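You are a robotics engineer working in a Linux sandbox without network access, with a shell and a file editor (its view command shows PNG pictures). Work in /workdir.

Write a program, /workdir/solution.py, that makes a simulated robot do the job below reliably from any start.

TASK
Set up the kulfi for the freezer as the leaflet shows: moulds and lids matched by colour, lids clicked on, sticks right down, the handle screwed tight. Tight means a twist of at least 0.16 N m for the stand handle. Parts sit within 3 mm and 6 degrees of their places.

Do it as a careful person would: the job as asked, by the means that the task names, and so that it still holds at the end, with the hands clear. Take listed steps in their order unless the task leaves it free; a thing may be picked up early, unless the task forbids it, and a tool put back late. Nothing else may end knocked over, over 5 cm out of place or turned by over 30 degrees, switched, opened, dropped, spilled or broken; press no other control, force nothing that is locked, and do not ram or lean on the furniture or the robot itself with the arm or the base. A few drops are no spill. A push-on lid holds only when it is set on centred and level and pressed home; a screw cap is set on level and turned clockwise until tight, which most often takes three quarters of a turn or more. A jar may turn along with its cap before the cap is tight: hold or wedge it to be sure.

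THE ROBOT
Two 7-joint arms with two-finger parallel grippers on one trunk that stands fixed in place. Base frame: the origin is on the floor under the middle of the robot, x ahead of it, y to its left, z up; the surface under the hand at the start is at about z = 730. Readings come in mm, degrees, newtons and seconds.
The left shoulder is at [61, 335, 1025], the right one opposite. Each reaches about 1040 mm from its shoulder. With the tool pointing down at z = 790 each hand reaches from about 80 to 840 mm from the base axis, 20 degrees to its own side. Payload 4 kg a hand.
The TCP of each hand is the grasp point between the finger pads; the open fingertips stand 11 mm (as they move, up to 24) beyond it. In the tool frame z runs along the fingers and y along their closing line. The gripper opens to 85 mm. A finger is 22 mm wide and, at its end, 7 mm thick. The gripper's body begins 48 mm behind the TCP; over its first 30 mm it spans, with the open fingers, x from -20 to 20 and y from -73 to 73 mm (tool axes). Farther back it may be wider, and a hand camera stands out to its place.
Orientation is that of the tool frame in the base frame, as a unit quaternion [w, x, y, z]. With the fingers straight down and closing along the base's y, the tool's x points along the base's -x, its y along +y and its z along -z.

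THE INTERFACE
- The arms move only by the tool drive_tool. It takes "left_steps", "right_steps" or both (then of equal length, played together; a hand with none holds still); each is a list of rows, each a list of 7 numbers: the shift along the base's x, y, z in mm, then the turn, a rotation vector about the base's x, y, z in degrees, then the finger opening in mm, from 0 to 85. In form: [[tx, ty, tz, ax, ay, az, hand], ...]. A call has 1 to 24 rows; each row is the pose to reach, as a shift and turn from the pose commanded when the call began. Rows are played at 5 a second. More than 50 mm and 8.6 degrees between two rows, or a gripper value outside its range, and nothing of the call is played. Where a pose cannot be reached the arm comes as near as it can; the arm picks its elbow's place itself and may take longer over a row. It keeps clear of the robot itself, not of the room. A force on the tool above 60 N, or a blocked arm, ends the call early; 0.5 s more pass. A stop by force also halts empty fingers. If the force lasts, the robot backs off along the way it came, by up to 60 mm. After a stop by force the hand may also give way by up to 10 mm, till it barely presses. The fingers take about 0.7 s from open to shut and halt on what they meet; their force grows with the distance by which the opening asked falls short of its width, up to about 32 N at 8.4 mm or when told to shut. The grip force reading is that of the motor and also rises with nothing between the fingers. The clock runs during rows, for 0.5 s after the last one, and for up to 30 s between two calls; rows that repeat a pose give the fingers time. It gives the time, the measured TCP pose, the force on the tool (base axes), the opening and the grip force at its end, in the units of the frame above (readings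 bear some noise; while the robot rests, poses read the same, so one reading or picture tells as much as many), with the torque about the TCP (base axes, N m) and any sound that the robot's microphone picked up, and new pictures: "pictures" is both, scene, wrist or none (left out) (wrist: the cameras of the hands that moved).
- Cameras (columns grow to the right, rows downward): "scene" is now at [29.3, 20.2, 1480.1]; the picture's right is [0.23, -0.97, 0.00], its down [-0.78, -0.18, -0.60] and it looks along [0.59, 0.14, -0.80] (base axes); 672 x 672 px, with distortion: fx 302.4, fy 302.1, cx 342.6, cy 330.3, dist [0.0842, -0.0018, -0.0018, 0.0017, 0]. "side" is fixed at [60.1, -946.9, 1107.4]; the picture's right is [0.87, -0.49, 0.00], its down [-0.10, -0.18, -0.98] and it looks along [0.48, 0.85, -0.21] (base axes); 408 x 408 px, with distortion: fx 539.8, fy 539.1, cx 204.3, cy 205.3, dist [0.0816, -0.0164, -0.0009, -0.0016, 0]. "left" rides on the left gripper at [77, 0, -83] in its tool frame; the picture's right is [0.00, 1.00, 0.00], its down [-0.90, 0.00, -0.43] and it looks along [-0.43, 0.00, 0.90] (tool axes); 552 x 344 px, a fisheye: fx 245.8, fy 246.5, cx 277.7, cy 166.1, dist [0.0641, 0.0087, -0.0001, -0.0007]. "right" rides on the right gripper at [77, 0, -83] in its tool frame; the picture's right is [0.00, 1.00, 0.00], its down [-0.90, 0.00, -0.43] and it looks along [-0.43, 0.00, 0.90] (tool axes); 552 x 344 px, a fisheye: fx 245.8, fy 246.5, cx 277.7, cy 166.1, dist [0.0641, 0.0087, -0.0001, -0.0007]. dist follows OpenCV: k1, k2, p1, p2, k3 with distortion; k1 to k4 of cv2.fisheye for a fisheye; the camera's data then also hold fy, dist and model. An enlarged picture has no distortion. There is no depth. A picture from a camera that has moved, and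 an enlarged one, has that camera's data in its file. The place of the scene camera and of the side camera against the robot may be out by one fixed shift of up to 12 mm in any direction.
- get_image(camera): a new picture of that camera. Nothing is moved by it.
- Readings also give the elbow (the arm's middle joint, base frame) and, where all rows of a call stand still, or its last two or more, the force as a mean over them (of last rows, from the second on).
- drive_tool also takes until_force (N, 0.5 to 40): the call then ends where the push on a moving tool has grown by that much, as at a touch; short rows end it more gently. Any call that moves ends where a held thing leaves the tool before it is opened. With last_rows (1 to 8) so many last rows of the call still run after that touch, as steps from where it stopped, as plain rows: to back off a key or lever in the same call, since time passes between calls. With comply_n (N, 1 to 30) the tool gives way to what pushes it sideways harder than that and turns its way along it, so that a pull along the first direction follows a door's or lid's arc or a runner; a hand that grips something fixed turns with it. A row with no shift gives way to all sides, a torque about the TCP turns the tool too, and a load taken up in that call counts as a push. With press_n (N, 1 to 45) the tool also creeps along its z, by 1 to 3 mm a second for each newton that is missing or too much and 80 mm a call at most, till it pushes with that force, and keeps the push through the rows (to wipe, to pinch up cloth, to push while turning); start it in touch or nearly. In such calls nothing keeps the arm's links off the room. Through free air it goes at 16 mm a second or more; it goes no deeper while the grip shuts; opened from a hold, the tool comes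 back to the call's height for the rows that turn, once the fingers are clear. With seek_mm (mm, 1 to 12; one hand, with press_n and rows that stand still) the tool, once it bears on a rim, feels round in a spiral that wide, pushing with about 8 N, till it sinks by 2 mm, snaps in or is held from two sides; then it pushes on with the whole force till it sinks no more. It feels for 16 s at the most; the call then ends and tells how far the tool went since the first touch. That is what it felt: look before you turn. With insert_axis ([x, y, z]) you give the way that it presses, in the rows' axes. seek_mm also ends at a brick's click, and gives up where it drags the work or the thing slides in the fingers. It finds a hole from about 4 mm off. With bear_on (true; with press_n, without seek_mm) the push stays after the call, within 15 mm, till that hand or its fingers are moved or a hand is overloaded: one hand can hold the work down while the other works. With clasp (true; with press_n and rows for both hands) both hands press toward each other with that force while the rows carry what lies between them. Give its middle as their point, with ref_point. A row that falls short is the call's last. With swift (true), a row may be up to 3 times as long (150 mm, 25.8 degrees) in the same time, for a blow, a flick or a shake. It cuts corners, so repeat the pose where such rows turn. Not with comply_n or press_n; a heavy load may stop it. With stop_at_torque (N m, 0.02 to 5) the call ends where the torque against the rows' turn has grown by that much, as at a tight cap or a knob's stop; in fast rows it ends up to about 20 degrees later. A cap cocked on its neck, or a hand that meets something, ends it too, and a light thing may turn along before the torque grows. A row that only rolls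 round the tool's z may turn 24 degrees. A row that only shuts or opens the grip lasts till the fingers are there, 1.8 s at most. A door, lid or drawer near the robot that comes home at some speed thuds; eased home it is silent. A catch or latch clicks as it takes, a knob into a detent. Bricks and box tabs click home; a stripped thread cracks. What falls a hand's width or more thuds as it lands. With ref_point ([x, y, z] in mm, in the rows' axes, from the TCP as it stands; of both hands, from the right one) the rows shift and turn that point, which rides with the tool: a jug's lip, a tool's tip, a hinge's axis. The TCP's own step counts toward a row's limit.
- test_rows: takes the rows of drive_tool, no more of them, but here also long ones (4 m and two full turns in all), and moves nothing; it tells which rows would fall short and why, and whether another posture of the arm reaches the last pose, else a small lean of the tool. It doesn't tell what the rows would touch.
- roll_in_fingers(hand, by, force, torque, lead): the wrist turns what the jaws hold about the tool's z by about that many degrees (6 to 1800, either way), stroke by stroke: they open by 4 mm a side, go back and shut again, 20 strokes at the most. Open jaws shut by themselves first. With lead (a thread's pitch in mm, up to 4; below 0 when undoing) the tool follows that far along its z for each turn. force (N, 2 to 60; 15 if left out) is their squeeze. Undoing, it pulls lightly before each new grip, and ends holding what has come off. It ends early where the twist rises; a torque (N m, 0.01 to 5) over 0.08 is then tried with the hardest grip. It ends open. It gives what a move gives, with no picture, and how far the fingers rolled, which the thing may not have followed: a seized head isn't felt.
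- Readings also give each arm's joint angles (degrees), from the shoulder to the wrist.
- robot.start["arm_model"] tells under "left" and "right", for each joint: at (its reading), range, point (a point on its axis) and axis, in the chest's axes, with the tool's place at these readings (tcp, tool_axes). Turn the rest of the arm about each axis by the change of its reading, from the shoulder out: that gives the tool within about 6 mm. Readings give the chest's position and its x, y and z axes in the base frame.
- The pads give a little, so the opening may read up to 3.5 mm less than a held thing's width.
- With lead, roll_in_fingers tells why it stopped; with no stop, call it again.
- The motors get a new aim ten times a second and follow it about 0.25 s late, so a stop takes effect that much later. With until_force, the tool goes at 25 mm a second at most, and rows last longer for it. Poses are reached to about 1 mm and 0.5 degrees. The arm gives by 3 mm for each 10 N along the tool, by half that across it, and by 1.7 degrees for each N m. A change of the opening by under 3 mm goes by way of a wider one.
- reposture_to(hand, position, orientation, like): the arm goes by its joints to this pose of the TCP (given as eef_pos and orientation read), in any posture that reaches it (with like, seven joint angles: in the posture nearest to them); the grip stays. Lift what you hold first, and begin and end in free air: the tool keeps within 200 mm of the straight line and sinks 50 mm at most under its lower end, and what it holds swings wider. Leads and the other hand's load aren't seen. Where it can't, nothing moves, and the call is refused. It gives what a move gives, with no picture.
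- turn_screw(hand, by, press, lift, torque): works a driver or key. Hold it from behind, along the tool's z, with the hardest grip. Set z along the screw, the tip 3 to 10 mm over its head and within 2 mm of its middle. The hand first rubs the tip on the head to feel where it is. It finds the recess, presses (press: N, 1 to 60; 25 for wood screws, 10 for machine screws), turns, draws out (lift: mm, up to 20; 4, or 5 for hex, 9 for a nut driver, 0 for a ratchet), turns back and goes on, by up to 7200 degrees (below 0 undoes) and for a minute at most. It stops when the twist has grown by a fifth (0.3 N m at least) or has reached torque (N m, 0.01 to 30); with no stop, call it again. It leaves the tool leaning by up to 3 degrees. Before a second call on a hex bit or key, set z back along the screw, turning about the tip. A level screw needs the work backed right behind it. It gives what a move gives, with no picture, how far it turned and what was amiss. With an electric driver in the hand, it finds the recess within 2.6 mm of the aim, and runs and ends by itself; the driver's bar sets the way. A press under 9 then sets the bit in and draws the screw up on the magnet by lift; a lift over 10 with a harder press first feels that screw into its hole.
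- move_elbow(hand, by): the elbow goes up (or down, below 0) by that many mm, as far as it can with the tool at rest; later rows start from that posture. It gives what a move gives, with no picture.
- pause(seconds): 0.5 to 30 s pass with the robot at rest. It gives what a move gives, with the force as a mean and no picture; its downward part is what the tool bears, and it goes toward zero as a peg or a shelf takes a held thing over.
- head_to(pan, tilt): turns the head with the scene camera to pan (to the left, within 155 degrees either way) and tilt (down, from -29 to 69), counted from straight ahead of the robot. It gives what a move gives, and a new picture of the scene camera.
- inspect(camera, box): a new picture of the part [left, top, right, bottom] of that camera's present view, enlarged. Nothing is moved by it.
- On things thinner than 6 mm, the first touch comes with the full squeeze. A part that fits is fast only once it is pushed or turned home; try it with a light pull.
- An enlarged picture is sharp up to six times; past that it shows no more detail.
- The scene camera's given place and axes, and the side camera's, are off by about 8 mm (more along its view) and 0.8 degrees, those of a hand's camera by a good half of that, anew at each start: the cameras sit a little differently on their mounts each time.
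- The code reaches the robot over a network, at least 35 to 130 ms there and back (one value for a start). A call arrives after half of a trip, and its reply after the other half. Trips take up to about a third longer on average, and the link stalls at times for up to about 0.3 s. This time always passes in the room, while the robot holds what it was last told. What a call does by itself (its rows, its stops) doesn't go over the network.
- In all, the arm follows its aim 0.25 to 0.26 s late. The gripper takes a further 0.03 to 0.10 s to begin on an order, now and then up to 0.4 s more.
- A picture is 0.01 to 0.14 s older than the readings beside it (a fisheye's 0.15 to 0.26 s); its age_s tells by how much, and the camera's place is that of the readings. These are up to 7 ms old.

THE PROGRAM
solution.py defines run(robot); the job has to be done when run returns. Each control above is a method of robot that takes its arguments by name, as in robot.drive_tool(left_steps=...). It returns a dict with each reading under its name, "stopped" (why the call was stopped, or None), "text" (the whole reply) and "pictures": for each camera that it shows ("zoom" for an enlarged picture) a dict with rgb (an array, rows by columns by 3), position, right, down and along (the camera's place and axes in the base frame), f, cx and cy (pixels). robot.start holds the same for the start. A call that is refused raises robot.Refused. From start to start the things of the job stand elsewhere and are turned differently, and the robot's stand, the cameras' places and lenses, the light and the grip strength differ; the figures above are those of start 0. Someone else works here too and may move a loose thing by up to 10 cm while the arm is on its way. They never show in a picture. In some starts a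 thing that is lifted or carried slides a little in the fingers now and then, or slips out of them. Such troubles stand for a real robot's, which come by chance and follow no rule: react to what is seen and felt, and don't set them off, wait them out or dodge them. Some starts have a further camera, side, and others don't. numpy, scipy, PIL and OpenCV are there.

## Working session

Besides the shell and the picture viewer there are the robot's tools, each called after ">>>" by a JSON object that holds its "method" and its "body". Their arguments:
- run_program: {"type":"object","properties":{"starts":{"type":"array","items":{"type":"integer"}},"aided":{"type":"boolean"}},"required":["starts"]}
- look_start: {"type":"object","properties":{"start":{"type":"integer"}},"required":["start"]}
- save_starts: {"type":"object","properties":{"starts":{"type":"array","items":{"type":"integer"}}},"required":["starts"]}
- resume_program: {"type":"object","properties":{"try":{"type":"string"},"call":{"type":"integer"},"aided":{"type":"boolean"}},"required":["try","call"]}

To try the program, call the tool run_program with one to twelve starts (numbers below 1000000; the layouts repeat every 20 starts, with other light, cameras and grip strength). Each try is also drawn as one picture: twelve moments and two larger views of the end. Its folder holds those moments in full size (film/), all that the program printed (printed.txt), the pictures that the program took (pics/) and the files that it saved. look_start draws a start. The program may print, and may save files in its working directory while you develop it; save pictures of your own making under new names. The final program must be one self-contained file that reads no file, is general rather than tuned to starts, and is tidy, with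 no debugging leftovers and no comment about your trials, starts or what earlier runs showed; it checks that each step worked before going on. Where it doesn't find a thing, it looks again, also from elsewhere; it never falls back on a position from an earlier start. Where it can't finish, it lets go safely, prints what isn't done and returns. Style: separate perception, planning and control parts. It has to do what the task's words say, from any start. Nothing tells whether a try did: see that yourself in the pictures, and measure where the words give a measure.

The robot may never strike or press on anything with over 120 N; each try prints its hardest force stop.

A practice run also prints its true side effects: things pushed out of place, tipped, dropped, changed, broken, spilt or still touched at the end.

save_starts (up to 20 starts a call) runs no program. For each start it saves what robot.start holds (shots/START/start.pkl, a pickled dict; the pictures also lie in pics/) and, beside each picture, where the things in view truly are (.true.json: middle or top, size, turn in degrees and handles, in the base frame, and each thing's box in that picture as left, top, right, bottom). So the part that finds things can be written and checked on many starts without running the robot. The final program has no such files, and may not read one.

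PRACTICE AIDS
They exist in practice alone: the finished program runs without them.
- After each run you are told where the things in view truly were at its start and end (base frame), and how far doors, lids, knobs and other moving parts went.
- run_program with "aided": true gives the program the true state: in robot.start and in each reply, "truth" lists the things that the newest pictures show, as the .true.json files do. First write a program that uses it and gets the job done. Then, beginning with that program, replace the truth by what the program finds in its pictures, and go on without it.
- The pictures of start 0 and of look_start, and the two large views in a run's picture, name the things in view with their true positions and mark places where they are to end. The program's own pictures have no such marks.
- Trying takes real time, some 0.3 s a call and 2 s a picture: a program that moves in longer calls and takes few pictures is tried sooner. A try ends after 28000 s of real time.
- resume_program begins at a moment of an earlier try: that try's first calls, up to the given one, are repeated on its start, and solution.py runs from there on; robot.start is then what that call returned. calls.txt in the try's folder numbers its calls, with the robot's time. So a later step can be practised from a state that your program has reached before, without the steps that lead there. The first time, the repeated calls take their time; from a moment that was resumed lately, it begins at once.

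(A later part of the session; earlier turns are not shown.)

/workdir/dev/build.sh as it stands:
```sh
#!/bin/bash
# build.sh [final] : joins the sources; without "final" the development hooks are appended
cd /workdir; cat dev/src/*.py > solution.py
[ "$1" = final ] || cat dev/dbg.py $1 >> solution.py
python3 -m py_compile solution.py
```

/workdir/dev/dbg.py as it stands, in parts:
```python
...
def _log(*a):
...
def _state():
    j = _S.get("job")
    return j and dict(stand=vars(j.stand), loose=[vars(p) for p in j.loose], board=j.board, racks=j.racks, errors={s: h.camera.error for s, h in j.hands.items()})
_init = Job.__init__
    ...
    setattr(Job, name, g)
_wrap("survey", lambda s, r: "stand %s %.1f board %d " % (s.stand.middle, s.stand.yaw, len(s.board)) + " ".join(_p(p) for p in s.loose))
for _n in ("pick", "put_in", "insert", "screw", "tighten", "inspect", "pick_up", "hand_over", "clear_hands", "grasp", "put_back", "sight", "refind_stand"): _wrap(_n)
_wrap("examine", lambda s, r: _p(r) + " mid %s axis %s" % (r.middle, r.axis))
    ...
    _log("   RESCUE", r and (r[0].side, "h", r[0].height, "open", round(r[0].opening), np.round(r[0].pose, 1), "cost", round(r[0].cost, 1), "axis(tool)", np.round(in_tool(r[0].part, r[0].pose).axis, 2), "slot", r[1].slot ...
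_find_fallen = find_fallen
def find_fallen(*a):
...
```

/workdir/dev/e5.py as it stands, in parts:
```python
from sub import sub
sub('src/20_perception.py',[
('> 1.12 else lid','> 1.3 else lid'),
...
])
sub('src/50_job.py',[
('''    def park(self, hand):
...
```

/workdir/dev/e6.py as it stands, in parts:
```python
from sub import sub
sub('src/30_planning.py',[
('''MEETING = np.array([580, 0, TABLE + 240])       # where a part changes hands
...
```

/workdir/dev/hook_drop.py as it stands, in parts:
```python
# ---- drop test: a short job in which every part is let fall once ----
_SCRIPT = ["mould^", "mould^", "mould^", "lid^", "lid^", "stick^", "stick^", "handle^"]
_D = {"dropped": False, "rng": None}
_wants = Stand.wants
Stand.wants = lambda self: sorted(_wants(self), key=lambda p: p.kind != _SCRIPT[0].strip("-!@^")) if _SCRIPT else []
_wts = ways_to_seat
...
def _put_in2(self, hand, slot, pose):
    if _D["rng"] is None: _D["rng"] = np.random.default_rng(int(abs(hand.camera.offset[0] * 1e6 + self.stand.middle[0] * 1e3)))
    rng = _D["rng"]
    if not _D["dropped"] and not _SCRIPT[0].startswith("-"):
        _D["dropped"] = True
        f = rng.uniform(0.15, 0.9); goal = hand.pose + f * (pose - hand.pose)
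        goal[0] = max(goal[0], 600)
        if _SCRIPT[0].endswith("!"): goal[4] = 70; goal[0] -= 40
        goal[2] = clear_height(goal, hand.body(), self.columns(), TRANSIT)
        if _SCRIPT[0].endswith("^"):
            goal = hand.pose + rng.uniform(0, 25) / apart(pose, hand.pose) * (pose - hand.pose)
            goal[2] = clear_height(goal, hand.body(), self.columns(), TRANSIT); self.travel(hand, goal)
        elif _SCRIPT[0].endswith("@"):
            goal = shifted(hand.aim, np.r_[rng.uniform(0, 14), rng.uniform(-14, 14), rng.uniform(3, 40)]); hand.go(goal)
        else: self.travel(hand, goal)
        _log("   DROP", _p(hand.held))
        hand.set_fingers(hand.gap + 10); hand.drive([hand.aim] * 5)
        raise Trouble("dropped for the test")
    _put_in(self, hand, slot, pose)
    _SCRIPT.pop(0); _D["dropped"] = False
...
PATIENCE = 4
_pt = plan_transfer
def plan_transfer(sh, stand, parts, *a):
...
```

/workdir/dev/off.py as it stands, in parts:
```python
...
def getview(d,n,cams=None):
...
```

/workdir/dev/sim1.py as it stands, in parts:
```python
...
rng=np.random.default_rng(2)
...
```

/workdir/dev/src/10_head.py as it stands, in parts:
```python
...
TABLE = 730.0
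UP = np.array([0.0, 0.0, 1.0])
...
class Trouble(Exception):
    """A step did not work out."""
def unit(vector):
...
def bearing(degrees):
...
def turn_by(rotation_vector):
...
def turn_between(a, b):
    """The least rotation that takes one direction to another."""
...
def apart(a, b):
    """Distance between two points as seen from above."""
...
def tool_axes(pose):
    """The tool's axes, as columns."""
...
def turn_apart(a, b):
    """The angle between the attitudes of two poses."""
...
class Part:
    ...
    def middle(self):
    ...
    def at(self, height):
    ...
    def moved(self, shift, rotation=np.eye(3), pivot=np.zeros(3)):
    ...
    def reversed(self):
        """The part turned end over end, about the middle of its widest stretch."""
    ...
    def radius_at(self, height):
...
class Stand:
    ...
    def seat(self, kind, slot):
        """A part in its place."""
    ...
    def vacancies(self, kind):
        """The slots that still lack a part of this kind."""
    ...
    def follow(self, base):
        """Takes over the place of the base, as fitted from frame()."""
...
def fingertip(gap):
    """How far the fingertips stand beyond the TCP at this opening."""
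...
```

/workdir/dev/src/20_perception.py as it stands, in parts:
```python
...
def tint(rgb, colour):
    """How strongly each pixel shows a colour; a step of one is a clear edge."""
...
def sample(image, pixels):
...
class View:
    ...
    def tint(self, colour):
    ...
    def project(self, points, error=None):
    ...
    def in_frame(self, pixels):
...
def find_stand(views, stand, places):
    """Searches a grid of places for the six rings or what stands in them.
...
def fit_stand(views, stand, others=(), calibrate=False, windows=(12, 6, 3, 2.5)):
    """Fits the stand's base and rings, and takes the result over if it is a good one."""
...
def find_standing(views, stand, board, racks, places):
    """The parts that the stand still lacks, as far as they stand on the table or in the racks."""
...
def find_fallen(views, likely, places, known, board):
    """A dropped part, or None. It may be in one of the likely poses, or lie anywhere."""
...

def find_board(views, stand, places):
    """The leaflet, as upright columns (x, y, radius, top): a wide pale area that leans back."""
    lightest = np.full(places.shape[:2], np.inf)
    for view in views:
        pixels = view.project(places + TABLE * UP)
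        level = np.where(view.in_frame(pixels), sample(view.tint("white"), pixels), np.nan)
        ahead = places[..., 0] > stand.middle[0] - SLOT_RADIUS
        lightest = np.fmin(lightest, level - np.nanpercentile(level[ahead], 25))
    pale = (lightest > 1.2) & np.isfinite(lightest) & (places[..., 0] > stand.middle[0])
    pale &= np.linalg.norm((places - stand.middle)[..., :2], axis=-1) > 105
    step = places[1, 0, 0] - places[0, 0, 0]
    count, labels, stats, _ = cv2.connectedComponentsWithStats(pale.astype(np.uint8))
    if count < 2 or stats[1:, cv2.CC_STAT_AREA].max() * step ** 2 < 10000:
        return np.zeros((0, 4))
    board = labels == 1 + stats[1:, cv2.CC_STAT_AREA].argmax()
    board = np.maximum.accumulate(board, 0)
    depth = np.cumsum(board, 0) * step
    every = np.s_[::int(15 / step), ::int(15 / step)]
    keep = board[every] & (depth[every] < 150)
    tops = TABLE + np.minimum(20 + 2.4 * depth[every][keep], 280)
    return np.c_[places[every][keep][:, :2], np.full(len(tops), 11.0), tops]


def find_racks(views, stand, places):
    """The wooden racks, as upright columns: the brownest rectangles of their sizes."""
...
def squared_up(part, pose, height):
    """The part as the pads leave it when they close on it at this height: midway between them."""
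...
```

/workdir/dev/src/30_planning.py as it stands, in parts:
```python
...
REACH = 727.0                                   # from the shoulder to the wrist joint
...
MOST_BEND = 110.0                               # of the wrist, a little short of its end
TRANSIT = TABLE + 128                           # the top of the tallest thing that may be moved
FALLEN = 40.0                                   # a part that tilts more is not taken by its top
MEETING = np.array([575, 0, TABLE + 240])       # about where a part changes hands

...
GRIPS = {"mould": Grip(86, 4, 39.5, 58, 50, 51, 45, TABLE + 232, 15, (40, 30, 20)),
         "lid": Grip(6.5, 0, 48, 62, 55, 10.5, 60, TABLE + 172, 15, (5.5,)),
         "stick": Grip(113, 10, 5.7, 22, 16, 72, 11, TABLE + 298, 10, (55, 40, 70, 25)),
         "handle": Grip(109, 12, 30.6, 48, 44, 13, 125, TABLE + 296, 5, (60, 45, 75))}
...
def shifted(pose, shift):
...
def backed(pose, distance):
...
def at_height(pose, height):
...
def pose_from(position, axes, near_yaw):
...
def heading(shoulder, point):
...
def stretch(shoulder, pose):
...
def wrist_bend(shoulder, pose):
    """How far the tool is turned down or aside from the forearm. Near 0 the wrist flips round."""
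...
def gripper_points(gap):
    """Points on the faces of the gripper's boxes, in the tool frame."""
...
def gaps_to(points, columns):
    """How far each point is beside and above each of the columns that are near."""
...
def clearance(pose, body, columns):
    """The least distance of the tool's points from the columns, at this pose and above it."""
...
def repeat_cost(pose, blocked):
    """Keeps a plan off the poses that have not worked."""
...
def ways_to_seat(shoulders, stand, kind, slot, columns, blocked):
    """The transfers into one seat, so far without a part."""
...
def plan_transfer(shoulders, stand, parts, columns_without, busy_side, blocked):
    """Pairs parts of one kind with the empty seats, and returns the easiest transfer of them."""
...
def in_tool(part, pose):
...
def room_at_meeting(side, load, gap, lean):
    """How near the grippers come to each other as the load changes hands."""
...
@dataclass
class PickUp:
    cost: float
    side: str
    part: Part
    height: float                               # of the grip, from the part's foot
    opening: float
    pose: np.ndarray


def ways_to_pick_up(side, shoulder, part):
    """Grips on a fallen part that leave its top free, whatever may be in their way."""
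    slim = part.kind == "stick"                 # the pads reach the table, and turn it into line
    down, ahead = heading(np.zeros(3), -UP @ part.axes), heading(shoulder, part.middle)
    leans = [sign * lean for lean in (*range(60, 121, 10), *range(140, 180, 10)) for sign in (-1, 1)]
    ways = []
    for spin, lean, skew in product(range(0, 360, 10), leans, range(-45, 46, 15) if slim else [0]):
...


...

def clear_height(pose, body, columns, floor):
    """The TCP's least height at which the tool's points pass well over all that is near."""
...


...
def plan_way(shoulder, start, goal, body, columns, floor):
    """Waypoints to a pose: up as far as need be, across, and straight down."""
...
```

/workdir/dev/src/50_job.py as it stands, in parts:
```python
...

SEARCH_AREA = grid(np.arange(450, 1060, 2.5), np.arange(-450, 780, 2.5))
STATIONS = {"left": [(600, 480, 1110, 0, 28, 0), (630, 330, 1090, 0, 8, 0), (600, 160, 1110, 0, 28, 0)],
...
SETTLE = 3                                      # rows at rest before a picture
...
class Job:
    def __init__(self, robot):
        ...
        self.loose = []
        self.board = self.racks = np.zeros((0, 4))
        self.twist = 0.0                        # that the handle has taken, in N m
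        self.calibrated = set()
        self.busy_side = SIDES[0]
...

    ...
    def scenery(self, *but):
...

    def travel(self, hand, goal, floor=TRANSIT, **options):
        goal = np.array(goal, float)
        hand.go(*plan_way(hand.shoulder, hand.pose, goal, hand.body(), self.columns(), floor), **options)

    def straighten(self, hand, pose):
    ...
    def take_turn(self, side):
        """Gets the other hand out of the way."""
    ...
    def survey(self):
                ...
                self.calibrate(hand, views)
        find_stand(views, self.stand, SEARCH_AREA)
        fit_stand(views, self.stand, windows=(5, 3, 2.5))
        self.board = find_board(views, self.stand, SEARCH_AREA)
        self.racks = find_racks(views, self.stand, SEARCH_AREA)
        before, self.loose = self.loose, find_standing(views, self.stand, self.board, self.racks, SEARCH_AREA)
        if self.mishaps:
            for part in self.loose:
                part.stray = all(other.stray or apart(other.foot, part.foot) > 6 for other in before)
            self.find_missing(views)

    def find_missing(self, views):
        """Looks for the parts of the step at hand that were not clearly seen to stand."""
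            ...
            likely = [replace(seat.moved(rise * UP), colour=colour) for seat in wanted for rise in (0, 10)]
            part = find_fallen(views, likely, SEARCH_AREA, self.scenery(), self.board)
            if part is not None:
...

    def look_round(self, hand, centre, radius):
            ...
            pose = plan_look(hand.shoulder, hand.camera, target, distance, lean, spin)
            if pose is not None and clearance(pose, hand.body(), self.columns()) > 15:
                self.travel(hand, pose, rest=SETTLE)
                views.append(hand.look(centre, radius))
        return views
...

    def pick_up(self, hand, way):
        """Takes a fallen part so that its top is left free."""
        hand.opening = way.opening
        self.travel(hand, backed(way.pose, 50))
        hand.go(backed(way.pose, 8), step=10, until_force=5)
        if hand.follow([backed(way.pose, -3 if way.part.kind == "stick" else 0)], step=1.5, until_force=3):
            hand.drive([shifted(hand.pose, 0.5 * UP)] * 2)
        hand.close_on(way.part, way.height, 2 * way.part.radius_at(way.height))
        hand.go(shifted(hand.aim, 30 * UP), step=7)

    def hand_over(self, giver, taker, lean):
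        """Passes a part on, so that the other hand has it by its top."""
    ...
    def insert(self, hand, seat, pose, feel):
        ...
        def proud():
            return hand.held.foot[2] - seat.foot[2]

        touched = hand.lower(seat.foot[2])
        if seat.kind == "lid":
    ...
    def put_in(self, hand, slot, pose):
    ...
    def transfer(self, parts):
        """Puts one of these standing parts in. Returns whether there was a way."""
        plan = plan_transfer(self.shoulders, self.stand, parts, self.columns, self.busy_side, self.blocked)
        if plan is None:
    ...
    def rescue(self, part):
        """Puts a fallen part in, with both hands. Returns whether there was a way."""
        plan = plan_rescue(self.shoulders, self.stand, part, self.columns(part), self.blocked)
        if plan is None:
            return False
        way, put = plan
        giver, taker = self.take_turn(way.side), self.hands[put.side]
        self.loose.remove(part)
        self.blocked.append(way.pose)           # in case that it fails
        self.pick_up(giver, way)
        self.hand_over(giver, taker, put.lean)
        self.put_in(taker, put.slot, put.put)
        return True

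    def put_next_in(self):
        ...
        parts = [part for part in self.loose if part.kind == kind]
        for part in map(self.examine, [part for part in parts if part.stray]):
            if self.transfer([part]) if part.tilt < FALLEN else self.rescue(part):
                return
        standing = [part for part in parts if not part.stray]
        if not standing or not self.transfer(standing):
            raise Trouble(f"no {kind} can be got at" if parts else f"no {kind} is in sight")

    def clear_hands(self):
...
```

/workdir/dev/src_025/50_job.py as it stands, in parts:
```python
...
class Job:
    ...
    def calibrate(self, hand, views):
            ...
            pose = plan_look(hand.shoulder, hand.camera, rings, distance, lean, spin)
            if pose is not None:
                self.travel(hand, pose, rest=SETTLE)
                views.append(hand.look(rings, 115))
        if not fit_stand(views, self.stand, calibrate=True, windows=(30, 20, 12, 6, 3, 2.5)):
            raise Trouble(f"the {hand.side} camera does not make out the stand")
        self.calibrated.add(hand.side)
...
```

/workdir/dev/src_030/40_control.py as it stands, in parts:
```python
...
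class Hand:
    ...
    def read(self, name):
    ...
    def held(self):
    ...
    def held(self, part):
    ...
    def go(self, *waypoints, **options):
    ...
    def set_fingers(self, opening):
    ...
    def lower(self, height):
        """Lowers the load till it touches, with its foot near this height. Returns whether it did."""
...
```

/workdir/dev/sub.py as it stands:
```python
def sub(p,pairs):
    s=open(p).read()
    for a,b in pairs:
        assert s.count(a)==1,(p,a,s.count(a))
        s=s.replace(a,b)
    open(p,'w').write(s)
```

View /workdir/dev/v/a.png

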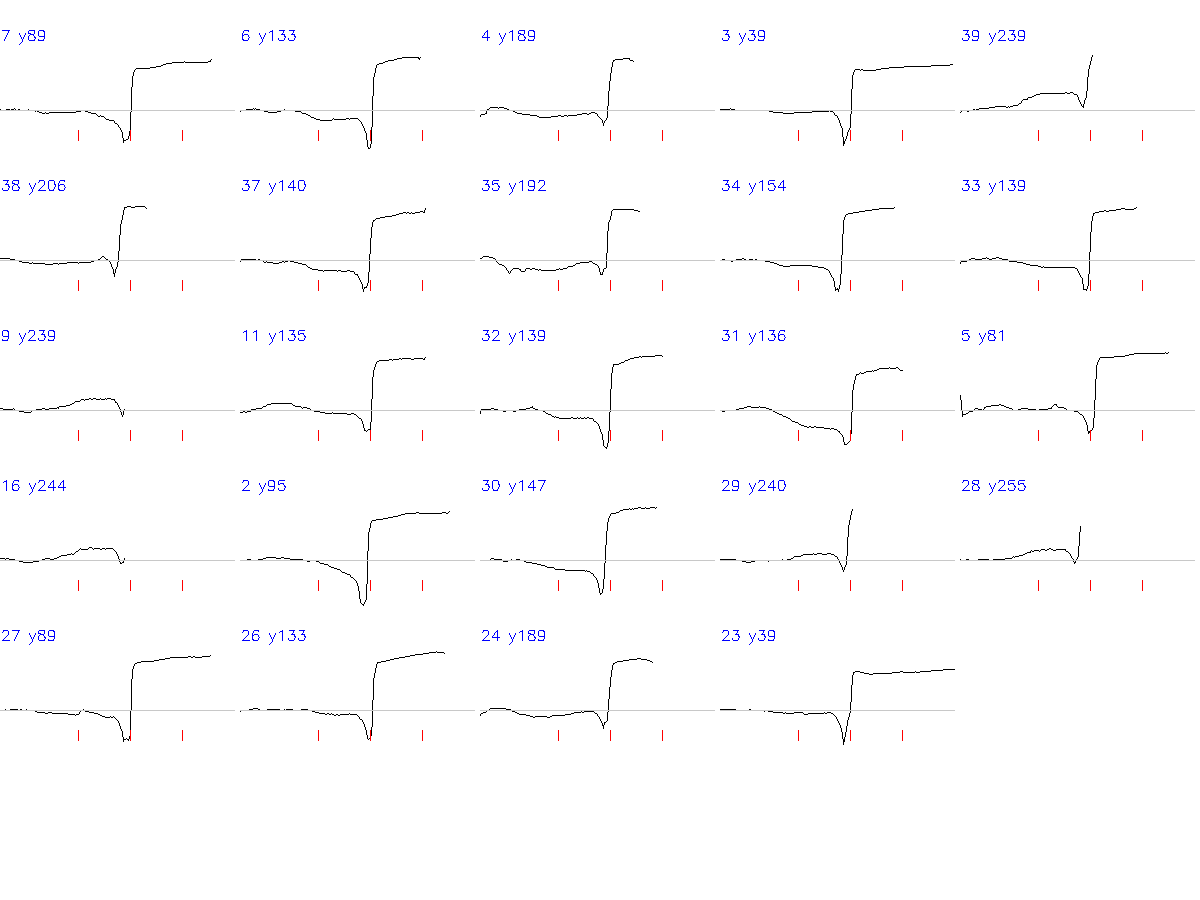

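```bash
cd /workdir/dev; cp -r src src_032; cat > /tmp/p.py <<'E'
from sub import sub
sub('src/20_perception.py',[('''def find_board(views, stand, places):''','''def find_wall(view, places):
    """The y of the pale wall at the table's left end, or of where the picture ends."""
    places = places[np.abs(places[:, 0, 0] - 800) < 150][:, places[0, :, 1] > view.pose[1] - 50]
    pixels = view.project(places + TABLE * UP)
    level = np.median(sample(view.tint("white"), pixels), 0)[view.in_frame(pixels).mean(0) > 0.5]
    rise = level[6:] - level[:-6]
    return float(places[0, rise.argmax() + 3 if rise.max() > 0.8 else len(level) - 1, 1]) + 6


def find_board(views, stand, places):''')])
s=open('src/30_planning.py').read()
a=s.index('def ways_to_pick_up'); b=s.index('def clear_height')
s=s[:a]+'''def ways_to_pinch(side, shoulder, part, heights, play, least_bite):
    """Grips across a fallen part, whatever may be in their way.

    The fingers come with this much play, and the pads pass the part's axis by the bite.
    """
    slim = part.kind == "stick"                 # the pads reach the table, and turn it into line
    down, ahead = heading(np.zeros(3), -UP @ part.axes), heading(shoulder, part.middle)
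    leans = [sign * lean for lean in (*range(60, 121, 10), *range(140, 180, 10)) for sign in (-1, 1)]
    ways = []
    for spin, lean, skew in product(range(0, 360, 10), leans, range(-45, 46, 15) if slim else [0]):
        axes = turn_by(skew * UP) @ part.axes @ tool_axes([0, 0, 0, down + spin, lean, 0])
        slope = np.radians(min(abs(abs(lean) - 90), 30))
        for index, height in enumerate(heights if axes[2, 2] < -0.7 else ()):
            width = 2 * part.radius_at(height)
            opening = width + play + 25 * np.tan(np.radians(abs(skew)))
            under = 11 * abs(axes[2, 0]) + (opening / 2 + 7.5) * abs(axes[2, 1])
            under += part.lowest + (0.3 if slim else 2.5) - part.at(height)[2]
            depth = max(11.0, fingertip(width) - under / axes[2, 2])
            bite = (fingertip(width) - depth) * np.cos(slope) + 11 * np.sin(slope)
            pose = pose_from(part.at(height) - depth * axes[:, 2], axes, ahead)
            reach = stretch(shoulder, shifted(backed(pose, 50), 70 * UP))
            if bite > least_bite and reach < REACH and abs(pose[3] - ahead) < 150:
                cost = 0.5 * index + 0.05 * abs(skew) + 8 * (1 + axes[2, 2]) + 1.0 * (lean > 0)
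                cost += (0.3 if slim else 0.6) * max(0, 10 - bite) + 0.1 * max(0.0, reach - 690)
                cost += 0.004 * abs(pose[3] - ahead) + 0.04 * max(0, abs(lean) - 150)
                cost += 0.15 * max(0.0, 30 - wrist_bend(shoulder, pose))
                cost += 0.5 * max(0.0, wrist_bend(shoulder, at_height(pose, TRANSIT + 70)) - MOST_BEND + 5)
                if abs(lean) < 130 or height < 45:
                    ways.append(Pinch(cost, side, part, height, opening, bite, pose))
    return ways


def tightness(pinch, columns, blocked):
    """What it costs to get the fingers to a pinch (inf: they cannot get there)."""
    body, room = gripper_points(pinch.opening), np.inf
    for distance in (0, 25, 50):
        room = min(room, clearance(backed(pinch.pose, distance), body, columns))
        if room < 0.5:
            return np.inf
    repeats = repeat_cost(pinch.pose, blocked)
    return 0.1 * max(0.0, 10 - room) ** 2 + repeats if repeats < 10 else np.inf


def plan_rescue(shoulders, stand, part, columns, blocked):
    """How one hand picks a fallen part up and the other seats it: (Pinch, Transfer), or None."""
    slots = [slot for slot in stand.vacancies(part.kind) if stand.seat(part.kind, slot).name == part.name]
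    puts = [put for slot in slots for put in ways_to_seat(shoulders, stand, part.kind, slot, columns, blocked)]
    columns = columns[columns[:, 3] > part.lowest + 3]
    plans = []
    for side, shoulder in shoulders.items():
        put = min((put for put in puts if put.side != side), key=lambda put: put.cost, default=None)
        for twin in [part, part.reversed()][:2 if part.kind == "stick" else 1] if put else ():
            ways = ways_to_pinch(side, shoulder, twin, GRIPS[part.kind].lower, 15, min(5, 0.7 * part.radius))
            plans += [(way.cost + 0.3 * put.cost, way, put) for way in ways]
    best = (np.inf, None)
    for cost, way, put in sorted(plans, key=lambda plan: plan[0]):
        cost += tightness(way, columns, blocked) if cost < best[0] else 0
        if cost < best[0]:
            load = in_tool(squared_up(way.part, way.pose, way.height), way.pose)
            between = room_at_meeting(way.side, load, 2 * part.radius_at(way.height), put.lean)
            cost += 0.05 * max(0.0, 20 - between) ** 2
            if between > 4 and cost < best[0]:
                best = (cost, (way, put))
    return best[1]


def shifts_to_room(part, columns):
    """Level shifts that bring a part into the open, each with how much room it has there."""
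    heights = np.linspace(0, part.length, 7)
    line, radii = np.array([part.at(height) for height in heights]), np.abs(part.radius_at(heights))

    def nearness(shift):
        return (np.maximum(*gaps_to(line + shift, columns)) - radii[:, None]).min(initial=0)

    shifts = []
    for distance, yaw in product((50, 80, 110), range(0, 360, 20)):
        shift = distance * bearing(yaw)
        if all(nearness(share * shift) > nearness(0) - 2 for share in (0.25, 0.5, 0.75, 1)):
            beside, above = gaps_to(line + shift, columns)
            room = (beside + 0.25 * np.clip(above, -120, 0)).min(initial=50) - 0.05 * distance
            shifts.append((room - max(0.0, np.abs((line + shift)[:, 0] - OPEN_X).max() - 120), shift))
    return sorted(shifts, key=lambda shift: -shift[0])[:12]


def plan_drag(shoulders, part, columns, blocked):
    """How a hand draws a part out of a tight place, held anyhow: (Pinch, shift), or None."""
    shifts = shifts_to_room(part, columns)
    columns = columns[columns[:, 3] > part.lowest + 3]
    heights = GRIPS["lid"].lower if part.kind == "lid" else part.length * np.array([0.5, 0.3, 0.7, 0.1, 0.9])
    least_bite = 1.8 - 0.2 * part.radius
    ways = [replace(way, cost=way.cost + 0.5 * lift, pose=backed(way.pose, lift))
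            for side, shoulder in shoulders.items()
            for way in ways_to_pinch(side, shoulder, part, heights, 9, least_bite)
            for lift in (0, 4, 8, 12) if way.bite - lift > least_bite]
    best = (np.inf, None)
    for way in sorted(ways, key=lambda way: way.cost) if shifts else ():
        cost = way.cost + (tightness(way, columns, blocked) if way.cost < best[0] else 0)
        for room, shift in shifts if cost < best[0] else ():
            total = cost + 0.3 * (shifts[0][0] - room)
            path = [shifted(way.pose, share * shift + 2 * UP) for share in (0.33, 0.67, 1)]
            if total < best[0] and stretch(shoulders[way.side], backed(path[-1], 50)) < REACH:
                if all(clearance(pose, gripper_points(way.opening), columns) > 0.5 for pose in path):
                    best = (total, (way, shift))
    return best[1]


def beyond(wall, pose, body):
    """How far the tool would reach into the wall."""
    return float((body @ tool_axes(pose)[1]).max() + pose[1] - wall)


def kept_off(wall, way, body):
    """A way, with a sidestep wherever the tool would swing into the wall as it turns."""
    poses = way[:1]
    for a, b in zip(way, way[1:]):
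        excess = max(beyond(wall, pose, body) for pose in np.linspace(a, b, 9)[1:-1]) + 10
        if excess > 0 and turn_apart(a, b) > 10:
            poses += [shifted(pose, (0, -excess - 10, 0)) for pose in (a, b)]
        poses.append(b)
    return poses


'''+s[b:]
open('src/30_planning.py','w').write(s)
sub('src/30_planning.py',[('''class PickUp:
    cost: float
    side: str
    part: Part
    height: float                               # of the grip, from the part's foot
    opening: float
''','''class Pinch:
    cost: float
    side: str
    part: Part
    height: float                               # of the grip, from the part's foot
    opening: float
    bite: float
'''),
('''MEETING = np''','''OPEN_X = 690.0                                  # well off the table's edge, and in easy reach
MEETING = np''')])
sub('src/50_job.py',[
('np.arange(-450, 780, 2.5)','np.arange(-450, 870, 2.5)'),
('''        self.board = self.racks = np.zeros((0, 4))
''','''        self.board = self.racks = np.zeros((0, 4))
        self.wall = SEARCH_AREA[..., 1].max()   # its y; it stands to the left
'''),
('''    def travel(self, hand, goal, floor=TRANSIT, **options):
        goal = np.array(goal, float)
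        hand.go(*plan_way(hand.shoulder, hand.pose, goal, hand.body(), self.columns(), floor), **options)
''','''    def surroundings(self, *but):
        """The columns, and the wall as a very wide one."""
        return np.r_[self.columns(*but), [(OPEN_X, self.wall + 1e5, 1e5, 2 * TABLE)]]

    def travel(self, hand, goal, floor=TRANSIT, **options):
        way = plan_way(hand.shoulder, hand.pose, np.array(goal, float), hand.body(), self.columns(), floor)
        hand.go(*kept_off(self.wall, way, hand.body()), **options)
'''),
('''        find_stand(views, self.stand, SEARCH_AREA)
        fit_stand(views, self.stand, windows=(5, 3, 2.5))
        self.board = find_board(views, self.stand, SEARCH_AREA)
        self.racks = find_racks(views, self.stand, SEARCH_AREA)
        before, self.loose = self.loose, find_standing(views, self.stand, self.board, self.racks, SEARCH_AREA)
''','''        self.wall = find_wall(views[0], SEARCH_AREA)
        places = SEARCH_AREA[:, SEARCH_AREA[0, :, 1] < self.wall]
        find_stand(views, self.stand, places)
        fit_stand(views, self.stand, windows=(5, 3, 2.5))
        self.board = find_board(views, self.stand, places)
        self.racks = find_racks(views, self.stand, places)
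        before, self.loose = self.loose, find_standing(views, self.stand, self.board, self.racks, places)
'''),
('''            self.find_missing(views)

    def find_missing(self, views):''','''            self.find_missing(views, places)

    def find_missing(self, views, places):'''),
('part = find_fallen(views, likely, SEARCH_AREA, self.scenery(), self.board)','part = find_fallen(views, likely, places, self.scenery(), self.board)'),
('''            if pose is not None and clearance(pose, hand.body(), self.columns()) > 15:
                self.travel(hand, pose, rest=SETTLE)
''','''            if pose is not None:
                pose[1] -= max(0.0, beyond(self.wall, pose, hand.body()) + 25)
            if pose is not None and clearance(pose, hand.body(), self.columns()) > 15:
                self.travel(hand, pose, rest=SETTLE)
'''),
('''    def pick_up(self, hand, way):
        """Takes a fallen part so that its top is left free."""
        hand.opening = way.opening
        self.travel(hand, backed(way.pose, 50))
        hand.go(backed(way.pose, 8), step=10, until_force=5)
''','''    def pinch(self, way):
        """Takes hold of a fallen part. Returns the hand."""
        hand = self.take_turn(way.side)
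        hand.opening = way.opening
        self.blocked.append(way.pose)           # in case that it fails
        self.travel(hand, backed(way.pose, 50))
        hand.go(backed(way.pose, 8), step=10, until_force=5)
'''),
('''        hand.go(shifted(hand.aim, 30 * UP), step=7)

''','''        return hand

'''),
('plan_transfer(self.shoulders, self.stand, parts, self.columns, self.busy_side, self.blocked)','plan_transfer(self.shoulders, self.stand, parts, self.surroundings, self.busy_side, self.blocked)'),
('''        plan = plan_rescue(self.shoulders, self.stand, part, self.columns(part), self.blocked)
        if plan is None:
            return False
        way, put = plan
        giver, taker = self.take_turn(way.side), self.hands[put.side]
        self.loose.remove(part)
        self.blocked.append(way.pose)           # in case that it fails
        self.pick_up(giver, way)
        self.hand_over(giver, taker, put.lean)
        self.put_in(taker, put.slot, put.put)
        return True
''','''        plan = plan_rescue(self.shoulders, self.stand, part, self.surroundings(part), self.blocked)
        if plan is None:
            return False
        way, put = plan
        giver, taker = self.pinch(way), self.hands[put.side]
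        self.loose.remove(part)
        giver.go(shifted(giver.aim, 30 * UP), step=7)
        self.hand_over(giver, taker, put.lean)
        self.put_in(taker, put.slot, put.put)
        return True

    def drag_clear(self, part):
        """Draws a fallen part into the open and lays it down. Returns whether there was a way."""
        plan = plan_drag(self.shoulders, part, self.surroundings(part), self.blocked)
        if plan is None:
            return False
        way, shift = plan
        hand = self.pinch(way)
        hand.follow([shifted(hand.aim, 3 * UP), shifted(hand.aim, 3 * UP + shift)], step=5, until_force=8)
        hand.lower(hand.held.foot[2] - hand.held.lowest + TABLE)
        hand.set_fingers(way.opening)
        return True
'''),
('''        for part in map(self.examine, [part for part in parts if part.stray]):
            if self.transfer([part]) if part.tilt < FALLEN else self.rescue(part):
                return
        standing = [part for part in parts if not part.stray]
        if not standing or not self.transfer(standing):
            raise Trouble(f"no {kind} can be got at" if parts else f"no {kind} is in sight")
''','''        standing, wedged = [part for part in parts if not part.stray], []
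        for part in map(self.examine, [part for part in parts if part.stray]):
            if (part.tilt < FALLEN and self.transfer([part])) or self.rescue(part):
                return
            wedged.append(part)
        if standing and self.transfer(standing):
            return
        if any(map(self.drag_clear, wedged)):
            raise Trouble(f"a {kind} lay in too tight a place and was drawn out of it")
        raise Trouble(f"no {kind} can be got at" if parts else f"no {kind} is in sight")
'''),
])
sub('dbg.py',[('"inspect", "pick_up",','"pinch", "drag_clear",'),
('''_find_fallen = find_fallen''','''_plan_drag = plan_drag
def plan_drag(*a):
    t = _tm.time(); r = _plan_drag(*a)
    _log("   DRAG", r and (r[0].side, "h", r[0].height, "open", round(r[0].opening), np.round(r[0].pose, 1), "cost", round(r[0].cost, 1), "shift", np.round(r[1])), "%.0f s" % (_tm.time() - t)); return r
_find_fallen = find_fallen'''),
('board=j.board, racks=j.racks,','board=j.board, racks=j.racks, wall=j.wall,'),
('"stand %s %.1f board %d " % (s.stand.middle, s.stand.yaw, len(s.board))','"stand %s %.1f board %d wall %d " % (s.stand.middle, s.stand.yaw, len(s.board), s.wall)')])
E
PYTHONPATH=. python3 /tmp/p.py; cat t21.py; cat t20.py
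```

```text
exec(open('off.py').read())
import re
sh={'left':np.array([61,335,1025.]),'right':np.array([61,-335,1025.])}
class J(Job):
    def __init__(s): pass
for run in sys.argv[1:]:
    L=open(rundir(run)+'/log.txt').read()
    for m in re.finditer(r"FALLEN \[(\d+), \d+, (\d+)\] \('(\w* ?\w+)\([^)]*\)', array\(\[(.*?)\]\), array\(\[(.*?)\]\)",L):
        v=getview(run,int(m.group(2))); j=J(); j.stand=v.stand; j.board=v.k['job']['board']; j.racks=v.k['job'].get('racks',np.zeros((0,4)))
        mid,ax=np.array(eval(m.group(4))),unit(np.array(eval(m.group(5))))
        name=m.group(3).split(); p=Part(name[-1],name[0] if len(name)>1 else {'stick':'straw','handle':'white'}[name[0]],mid,turn_between(UP,unit(ax+1e-4))); p=p.moved(-p.length/2*p.axis)
        j.loose=[q for q in v.loose if apart(q.middle,mid)>25 or q.kind!=p.kind]+[p]
        r=plan_rescue(sh,j.stand,p,j.columns(p),[])
        if r is None: print(run,P_(p),None); continue
        w=r[0]; load=in_tool(squared_up(w.part,w.pose,w.height),w.pose)
        print(run,P_(p),'h',w.height,w.pose.round(),'cost %.1f'%w.cost,'room %.0f'%min(clearance(backed(w.pose,d),gripper_points(w.opening),j.columns(p)[j.columns(p)[:,3]>p.lowest+3]) for d in (0,25,50)),'between %.0f'%room_at_meeting(w.side,load,2*p.radius_at(w.height),r[1].lean),'bend %.0f %.0f'%(wrist_bend(sh[w.side],w.pose),wrist_bend(sh[w.side],at_height(w.pose,930))),load.axis)
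# every survey of the given runs: stand search from a wrong guess, and the standing parts
src=''.join(open(f).read() for f in sorted(__import__('glob').glob('/workdir/dev/src/*.py')))
exec(open('off.py').read())
exec(src.replace("    if best[0] < 0.4:\n","    BEST.append(best[0])\n    if best[0] < 0.4:\n")); BEST=[]
import re
for run in sys.argv[1:]:
    L=open(rundir(run)+'/log.txt').read()
    for m in re.finditer(r'>> survey(.*?)(<< survey|!! survey)',L,re.S):
        ns=[int(x) for x in re.findall(r'LOOK (\d+)',m.group(1))]
        if len(ns)<6: continue
        try: e=getview(run,ns[-1]+1).k['job']['errors']
        except Exception: e=getview(run,ns[-1]).k['job']['errors']
        cams={}
        for k in e: cams[k]=Cam0(); cams[k].error=e[k]
        vs=[getview(run,n,cams) for n in ns]; st=vs[-1].stand; m0,y0=st.middle.copy(),st.yaw
        try: find_stand(vs,st,SEARCH_AREA)
        except Trouble: pass
        d=(apart(m0,st.middle),st.yaw-y0); ok=fit_stand(vs,st,windows=(5,3,2.5))
        out=''
        if '-s' in __import__('os').environ.get('OPT',''):
            P=find_standing(vs,st,find_board(vs,st,SEARCH_AREA),find_racks(vs,st,SEARCH_AREA),SEARCH_AREA)
            out=' '.join('%d,%d:%.2f'%(*p.foot[:2],p.score) for p in P if p.kind=='stick')+' | %d of %d'%(len(P),len(st.wants()))
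        print(run,ns[0],[len(s) for s in st.slots],'%.2f'%BEST[-1],'off %.0f %.0f'%d,ok,out,flush=True)
```

```bash
cd /workdir/dev; cat > t24.py <<'E'
exec(open('off.py').read())
sh={'left':np.array([61,335,1025.]),'right':np.array([61,-335,1025.])}
class J(Job):
    def __init__(s): pass
def case(run,n,kind,colour,mid,ax,alone=False,wall=None):
    v=getview(run,n); j=J(); j.stand=v.stand; j.board=v.k['job']['board']; j.racks=v.k['job']['racks']
    v1=getview(run,1); v1.camera.error=v.k['job']['errors']['left']; j.wall=wall or find_wall(v1,SEARCH_AREA)
    mid=np.array(mid,float); p=Part(kind,colour,mid,turn_between(UP,unit(np.array(ax)+1e-4))); p=p.moved(-p.length/2*p.axis)
    j.loose=[q for q in v.loose if (apart(q.middle,mid)>25 and not alone) or q.kind!=p.kind]+[p]
    t=time.time(); r=plan_rescue(sh,j.stand,p,j.surroundings(p),[]); print(run,'wall',j.wall,'rescue',r and (r[0].side,r[0].height,r[0].pose.round(),round(r[0].cost,1),round(tightness(r[0],j.surroundings(p),[]),1)),round(time.time()-t))
    t=time.time(); r=plan_drag(sh,p,j.surroundings(p),[]); print('   drag',r and (r[0].side,r[0].height,r[0].pose.round(),round(r[0].cost,1),round(r[0].bite,1),round(tightness(r[0],j.surroundings(p),[]),1),r[1].round()),round(time.time()-t),flush=True)
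if __name__=='__main__':
    case('032_start3',82,'stick','straw',(554.5,-40.6,754.7),(-.27,-.9,.35),True)
    case('032_start6',55,'mould','green',(695.3,321.5,746.9),(-.12,-.99,.09),True)
    case('032_start7',43,'mould','pink',(782,670,747),(.93,.31,.09),True)
    case('032_start7',43,'mould','pink',(782,675,747),(1,.09,.09),True)
    case('032_start7',43,'mould','pink',(782,675,747),(-1,.09,.09),True)
    case('032_start7',43,'mould','pink',(700,650,747),(0,-1,.09),True)
    case('032_start7',43,'mould','pink',(700,650,747),(0,1,.09),True)
E
python3 t24.py > /tmp/a1.txt 2>&1 &
cat > /tmp/s.py <<'E'
exec(open('off.py').read())
import os
seen=set()
for d in sorted(glob.glob('/workdir/runs/0[23]*'))[::-1]:
    r=os.path.basename(d); s=int(r.split('start')[1])
    if s in seen or not os.path.exists(d+'/v013.pkl'): continue
    seen.add(s)
    v=getview(r,1); v9=getview(r,13); v.camera.error=v9.k['job']['errors']['left']; sy=v9.stand.middle[1]
    print(s,round(sy),round(find_wall(v,SEARCH_AREA)-sy),end=' | ')
E
python3 /tmp/s.py; wait; echo; cat /tmp/a1.txt
```

```text
7 89 609 | 6 133 613 | 4 189 604 | 3 40 606 | 39 240 599 | 38 207 587 | 37 140 606 | 35 193 606 | 34 154 592 | 33 140 606 | 9 240 591 | 11 136 610 | 32 140 606 | 31 137 609 | 5 82 619 | 16 244 594 | 2 96 603 | 30 148 598 | 29 241 598 | 28 255 583 | 27 90 611 | 26 134 612 | 24 189 607 | 23 40 604 | 
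032_start3 wall 646.0 rescue None 19
   drag ('right', np.float64(112.5), array([541., -85., 791.,  73.,  -0.,  -0.]), np.float64(6.2), np.float64(15.8), 0.7, array([ 61., -51.,   0.])) 11
032_start6 wall 746.0 rescue None 1
   drag ('left', np.float64(61.599999999999994), array([697., 301., 773.,  81.,   5.,  10.]), np.float64(10.0), np.float64(11.5), 5.1, array([25., 43.,  0.])) 3
032_start7 wall 698.5 rescue None 1
   drag ('left', np.float64(8.8), array([741., 648., 766.,  11.,  24.,  22.]), np.float64(9.0), np.float64(1.3), 0.1, array([-61., -51.,   0.])) 0
032_start7 wall 698.5 rescue None 1
   drag ('left', np.float64(26.4), array([759., 659., 768.,   0.,  14.,  31.]), np.float64(10.3), np.float64(-2.2), 3.4, array([-25., -43.,   0.])) 0
032_start7 wall 698.5 rescue None 1
   drag None 0
032_start7 wall 698.5 rescue None 1
   drag ('left', np.float64(44.0), array([697., 646., 762., -86., -15.,  10.]), np.float64(1.8), np.float64(10.1), 0.0, array([-40., -69.,   0.])) 0
032_start7 wall 698.5 rescue ('left', 40, array([700., 643., 758., -90., -15.,  -0.]), np.float64(0.8), 0.0) 1
   drag ('left', np.float64(44.0), array([700., 647., 758., -90., -15.,  -0.]), np.float64(0.9), np.float64(13.4), 0.0, array([-40., -69.,   0.])) 0
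```

```bash
cd /workdir/dev; cat > /tmp/p.py <<'E'
from sub import sub
sub('hook_drop.py',[('_SCRIPT = ["mould^", "mould^", "mould^", "lid^", "lid^", "stick^", "stick^", "handle^"]','_SCRIPT = ["mould^", "mould^", "mould^", "mould#", "mould#"]'),
('strip("-!@^")','strip("-!@^#")'),
('''        elif _SCRIPT[0].endswith("@"):''','''        elif _SCRIPT[0].endswith("#"):
            goal = np.array([rng.uniform(640, 760), self.wall - 90, TABLE + 200, rng.uniform(-20, 20), 15 + rng.uniform(-25, 25), -rng.uniform(0, 15)]); self.travel(hand, goal)
        elif _SCRIPT[0].endswith("@"):'''),
('''_pt = plan_transfer''','''_tr = Job.transfer
def _tr2(self, parts):
    if not parts[0].stray and any(p.stray and p.kind == parts[0].kind for p in self.loose): return False
    return _tr(self, parts)
Job.transfer = _tr2
_pt = plan_transfer''')])
E
PYTHONPATH=. python3 /tmp/p.py; ./build.sh; python3 sim1.py | tail -2; ./build.sh dev/hook_drop.py
```

```text
Done. The handle is tightened to 0.50 N m.
258 1910
```

>>> {"method": "run_program", "body": {"starts": [6,7,13,18], "aided": true}}

```text
start 6: the program ran to its end; ended at 985 s after 345 calls; force stops 0; side effects: kulfi mould0 on the floor; picture: runs/033_start6/film.png
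truly, at the start (base frame, mm): kulfi stand middle [695.0, 133.0, 764.0], turned -86.0 degrees; green kulfi mould middle [717.0, 402.0, 774.0], turned 24.0 degrees; kulfi stick middle [559.0, 3.0, 798.0], turned -90.0 degrees; orange kulfi mould middle [558.0, 283.0, 779.0], turned -90.0 degrees; kulfi stick middle [559.0, -33.0, 798.0], turned -90.0 degrees; pink kulfi mould middle [548.0, 494.0, 774.0], turned -61.0 degrees; kulfi stick middle [559.0, -69.0, 798.0], turned -90.0 degrees; green kulfi mould middle [558.0, 361.0, 779.0], turned -90.0 degrees; kulfi stick middle [559.0, -105.0, 798.0], turned -90.0 degrees; orange kulfi mould middle [754.0, 292.0, 774.0], turned 39.0 degrees; kulfi stick middle [559.0, -141.0, 798.0], turned -90.0 degrees; pink kulfi mould middle [766.0, 559.0, 774.0], turned 59.0 degrees; kulfi stick middle [559.0, -177.0, 798.0], turned -90.0 degrees; green mould lid middle [690.0, -194.0, 739.0], turned -81.0 degrees; orange mould lid middle [639.0, -105.0, 739.0], turned -170.0 degrees; pink mould lid middle [747.0, -21.0, 739.0], turned 167.0 degrees
truly, at the end (base frame, mm): kulfi stand middle [695.0, 133.0, 764.0], turned -86.0 degrees; green kulfi mould middle [-695.0, -269.0, 17.0], turned 97.0 degrees; kulfi stick middle [559.0, 2.0, 798.0], turned -90.0 degrees; orange kulfi mould middle [751.0, 105.0, 779.0], turned -88.0 degrees; kulfi stick middle [559.0, -34.0, 798.0], turned -90.0 degrees; pink kulfi mould middle [643.0, 98.0, 779.0], turned -27.0 degrees; kulfi stick middle [559.0, -70.0, 798.0], turned -90.0 degrees; green kulfi mould middle [699.0, 71.0, 779.0], turned -105.0 degrees; kulfi stick middle [559.0, -106.0, 798.0], turned -90.0 degrees; orange kulfi mould middle [638.0, 161.0, 779.0], turned 54.0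 degrees; kulfi stick middle [559.0, -142.0, 798.0], turned -90.0 degrees; pink kulfi mould middle [746.0, 169.0, 779.0], turned 29.0 degrees; kulfi stick middle [559.0, -178.0, 798.0], turned -90.0 degrees; green mould lid middle [690.0, -194.0, 739.0], turned -81.0 degrees; orange mould lid middle [639.0, -105.0, 739.0], turned -170.0 degrees; pink mould lid middle [747.0, -21.0, 739.0], turned 167.0 degrees
Mishap: dropped for the test
Mishap: a mould lay in too tight a place and was drawn out of it
Mishap: dropped for the test
Mishap: the green mould is no longer where it was seen
Mishap: dropped for the test
Mishap: the left hand was stopped: out of reach
Mishap: the right hand was stopped: out of reach
Done. The handle is tightened to 0.00 N m.

start 7: the program ran to its end; ended at 845 s after 308 calls; force stops 0; side effects: none; picture: runs/033_start7/film.png
truly, at the start (base frame, mm): kulfi stand middle [690.0, 90.0, 764.0], turned -91.0 degrees; green kulfi mould middle [719.0, 351.0, 774.0], turned -136.0 degrees; kulfi stick middle [550.0, -75.0, 798.0], turned -94.0 degrees; orange kulfi mould middle [554.0, 222.0, 779.0], turned -88.0 degrees; kulfi stick middle [547.0, -111.0, 798.0], turned -94.0 degrees; pink kulfi mould middle [566.0, 480.0, 774.0], turned 175.0 degrees; kulfi stick middle [545.0, -147.0, 798.0], turned -94.0 degrees; green kulfi mould middle [551.0, 300.0, 779.0], turned -88.0 degrees; kulfi stick middle [542.0, -183.0, 798.0], turned -94.0 degrees; orange kulfi mould middle [725.0, 240.0, 774.0], turned 17.0 degrees; kulfi stick middle [539.0, -219.0, 798.0], turned -94.0 degrees; pink kulfi mould middle [651.0, 486.0, 774.0], turned 33.0 degrees; kulfi stick middle [537.0, -255.0, 798.0], turned -94.0 degrees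; green mould lid middle [656.0, -239.0, 739.0], turned -164.0 degrees; orange mould lid middle [623.0, -166.0, 739.0], turned -7.0 degrees; pink mould lid middle [746.0, -63.0, 739.0], turned 169.0 degrees
truly, at the end (base frame, mm): kulfi stand middle [690.0, 90.0, 764.0], turned -91.0 degrees; green kulfi mould middle [688.0, 27.0, 779.0], turned 75.0 degrees; kulfi stick middle [550.0, -75.0, 798.0], turned -94.0 degrees; orange kulfi mould middle [554.0, 222.0, 779.0], turned -88.0 degrees; kulfi stick middle [547.0, -111.0, 798.0], turned -94.0 degrees; pink kulfi mould middle [634.0, 59.0, 779.0], turned 107.0 degrees; kulfi stick middle [545.0, -147.0, 798.0], turned -94.0 degrees; green kulfi mould middle [691.0, 153.0, 779.0], turned -81.0 degrees; kulfi stick middle [542.0, -183.0, 798.0], turned -94.0 degrees; orange kulfi mould middle [636.0, 122.0, 779.0], turned 85.0 degrees; kulfi stick middle [539.0, -219.0, 798.0], turned -94.0 degrees; pink kulfi mould middle [744.0, 120.0, 779.0], turned -130.0 degrees; kulfi stick middle [537.0, -255.0, 798.0], turned -94.0 degrees; green mould lid middle [656.0, -239.0, 739.0], turned -164.0 degrees; orange mould lid middle [623.0, -166.0, 739.0], turned -7.0 degrees; pink mould lid middle [746.0, -63.0, 739.0], turned 169.0 degrees
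Mishap: dropped for the test
Mishap: dropped for the test
Mishap: a mould lay in too tight a place and was drawn out of it
Mishap: dropped for the test
Mishap: the left hand was stopped: out of reach
Mishap: the left hand was stopped: out of reach
Done. The handle is tightened to 0.00 N m.

start 13: the program ran to its end; ended at 953 s after 337 calls; force stops 0; side effects: none; picture: runs/033_start13/film.png
truly, at the start (base frame, mm): kulfi stand middle [690.0, 140.0, 764.0], turned -90.0 degrees; green kulfi mould middle [728.0, 394.0, 774.0], turned -149.0 degrees; kulfi stick middle [537.0, -22.0, 798.0], turned -85.0 degrees; orange kulfi mould middle [560.0, 290.0, 779.0], turned -90.0 degrees; kulfi stick middle [540.0, -58.0, 798.0], turned -85.0 degrees; pink kulfi mould middle [622.0, 589.0, 774.0], turned -126.0 degrees; kulfi stick middle [543.0, -94.0, 798.0], turned -85.0 degrees; green kulfi mould middle [560.0, 368.0, 779.0], turned -90.0 degrees; kulfi stick middle [546.0, -130.0, 798.0], turned -85.0 degrees; orange kulfi mould middle [719.0, 295.0, 774.0], turned 71.0 degrees; kulfi stick middle [550.0, -166.0, 798.0], turned -85.0 degrees; pink kulfi mould middle [569.0, 514.0, 774.0], turned 70.0 degrees; kulfi stick middle [553.0, -202.0, 798.0], turned -85.0 degrees; green mould lid middle [622.0, -191.0, 739.0], turned 84.0 degrees; orange mould lid middle [647.0, -118.0, 739.0], turned 105.0 degrees; pink mould lid middle [748.0, -20.0, 739.0], turned -93.0 degrees
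truly, at the end (base frame, mm): kulfi stand middle [690.0, 140.0, 764.0], turned -90.0 degrees; green kulfi mould middle [689.0, 76.0, 779.0], turned 48.0 degrees; kulfi stick middle [537.0, -22.0, 798.0], turned -85.0 degrees; orange kulfi mould middle [560.0, 290.0, 779.0], turned -90.0 degrees; kulfi stick middle [540.0, -58.0, 798.0], turned -85.0 degrees; pink kulfi mould middle [744.0, 171.0, 779.0], turned -123.0 degrees; kulfi stick middle [543.0, -94.0, 798.0], turned -85.0 degrees; green kulfi mould middle [689.0, 203.0, 779.0], turned -88.0 degrees; kulfi stick middle [546.0, -130.0, 798.0], turned -85.0 degrees; orange kulfi mould middle [635.0, 171.0, 779.0], turned -4.0 degrees; kulfi stick middle [550.0, -166.0, 798.0], turned -85.0 degrees; pink kulfi mould middle [636.0, 109.0, 779.0], turned -2.0 degrees; kulfi stick middle [553.0, -202.0, 798.0], turned -85.0 degrees; green mould lid middle [622.0, -191.0, 739.0], turned 84.0 degrees; orange mould lid middle [647.0, -118.0, 739.0], turned 105.0 degrees; pink mould lid middle [748.0, -20.0, 739.0], turned -93.0 degrees
Mishap: dropped for the test
Mishap: the green mould slipped out of the left hand
Mishap: the green mould slipped out of the left hand
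Mishap: dropped for the test
Mishap: dropped for the test
Mishap: the left hand was stopped: out of reach
Mishap: the left hand was stopped: out of reach
Done. The handle is tightened to 0.00 N m.

start 18: the program ran to its end; ended at 817 s after 291 calls; force stops 0; side effects: kulfi mould5 was dropped, not set down; kulfi mould0 was dropped, not set down; kulfi mould4 was dropped, not set down; kulfi mould3 was dropped, not set down; picture: runs/033_start18/film.png
truly, at the start (base frame, mm): kulfi stand middle [715.0, 207.0, 764.0], turned -95.0 degrees; green kulfi mould middle [644.0, 425.0, 779.0], turned -88.0 degrees; kulfi stick middle [553.0, 24.0, 798.0], turned -93.0 degrees; orange kulfi mould middle [557.0, 259.0, 774.0], turned 76.0 degrees; kulfi stick middle [551.0, -12.0, 798.0], turned -93.0 degrees; pink kulfi mould middle [546.0, 540.0, 774.0], turned 176.0 degrees; kulfi stick middle [549.0, -48.0, 798.0], turned -93.0 degrees; green kulfi mould middle [554.0, 422.0, 779.0], turned -88.0 degrees; kulfi stick middle [547.0, -84.0, 798.0], turned -93.0 degrees; orange kulfi mould middle [759.0, 407.0, 774.0], turned 93.0 degrees; kulfi stick middle [546.0, -120.0, 798.0], turned -93.0 degrees; pink kulfi mould middle [667.0, 572.0, 774.0], turned 119.0 degrees; kulfi stick middle [544.0, -156.0, 798.0], turned -93.0 degrees; green mould lid middle [641.0, -129.0, 739.0], turned 140.0 degrees; orange mould lid middle [617.0, -45.0, 739.0], turned -177.0 degrees; pink mould lid middle [778.0, 32.0, 739.0], turned 163.0 degrees
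truly, at the end (base frame, mm): kulfi stand middle [715.0, 207.0, 764.0], turned -95.0 degrees; green kulfi mould middle [711.0, 145.0, 779.0], turned 49.0 degrees; kulfi stick middle [553.0, 24.0, 798.0], turned -93.0 degrees; orange kulfi mould middle [557.0, 259.0, 774.0], turned 76.0 degrees; kulfi stick middle [551.0, -12.0, 798.0], turned -93.0 degrees; pink kulfi mould middle [771.0, 234.0, 779.0], turned 145.0 degrees; kulfi stick middle [549.0, -48.0, 798.0], turned -93.0 degrees; green kulfi mould middle [721.0, 269.0, 779.0], turned -174.0 degrees; kulfi stick middle [547.0, -84.0, 798.0], turned -93.0 degrees; orange kulfi mould middle [665.0, 243.0, 779.0], turned 15.0 degrees; kulfi stick middle [546.0, -120.0, 798.0], turned -93.0 degrees; pink kulfi mould middle [658.0, 179.0, 779.0], turned 110.0 degrees; kulfi stick middle [544.0, -156.0, 798.0], turned -93.0 degrees; green mould lid middle [641.0, -129.0, 739.0], turned 140.0 degrees; orange mould lid middle [617.0, -45.0, 739.0], turned -177.0 degrees; pink mould lid middle [778.0, 32.0, 739.0], turned 163.0 degrees
Mishap: dropped for the test
Mishap: dropped for the test
Mishap: dropped for the test
Mishap: dropped for the test
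Mishap: the left hand was stopped: stopped in row 10 (left hand): the arm was blocked; the commanded pose is now the measured one
Done. The handle is tightened to 0.00 N m.
```

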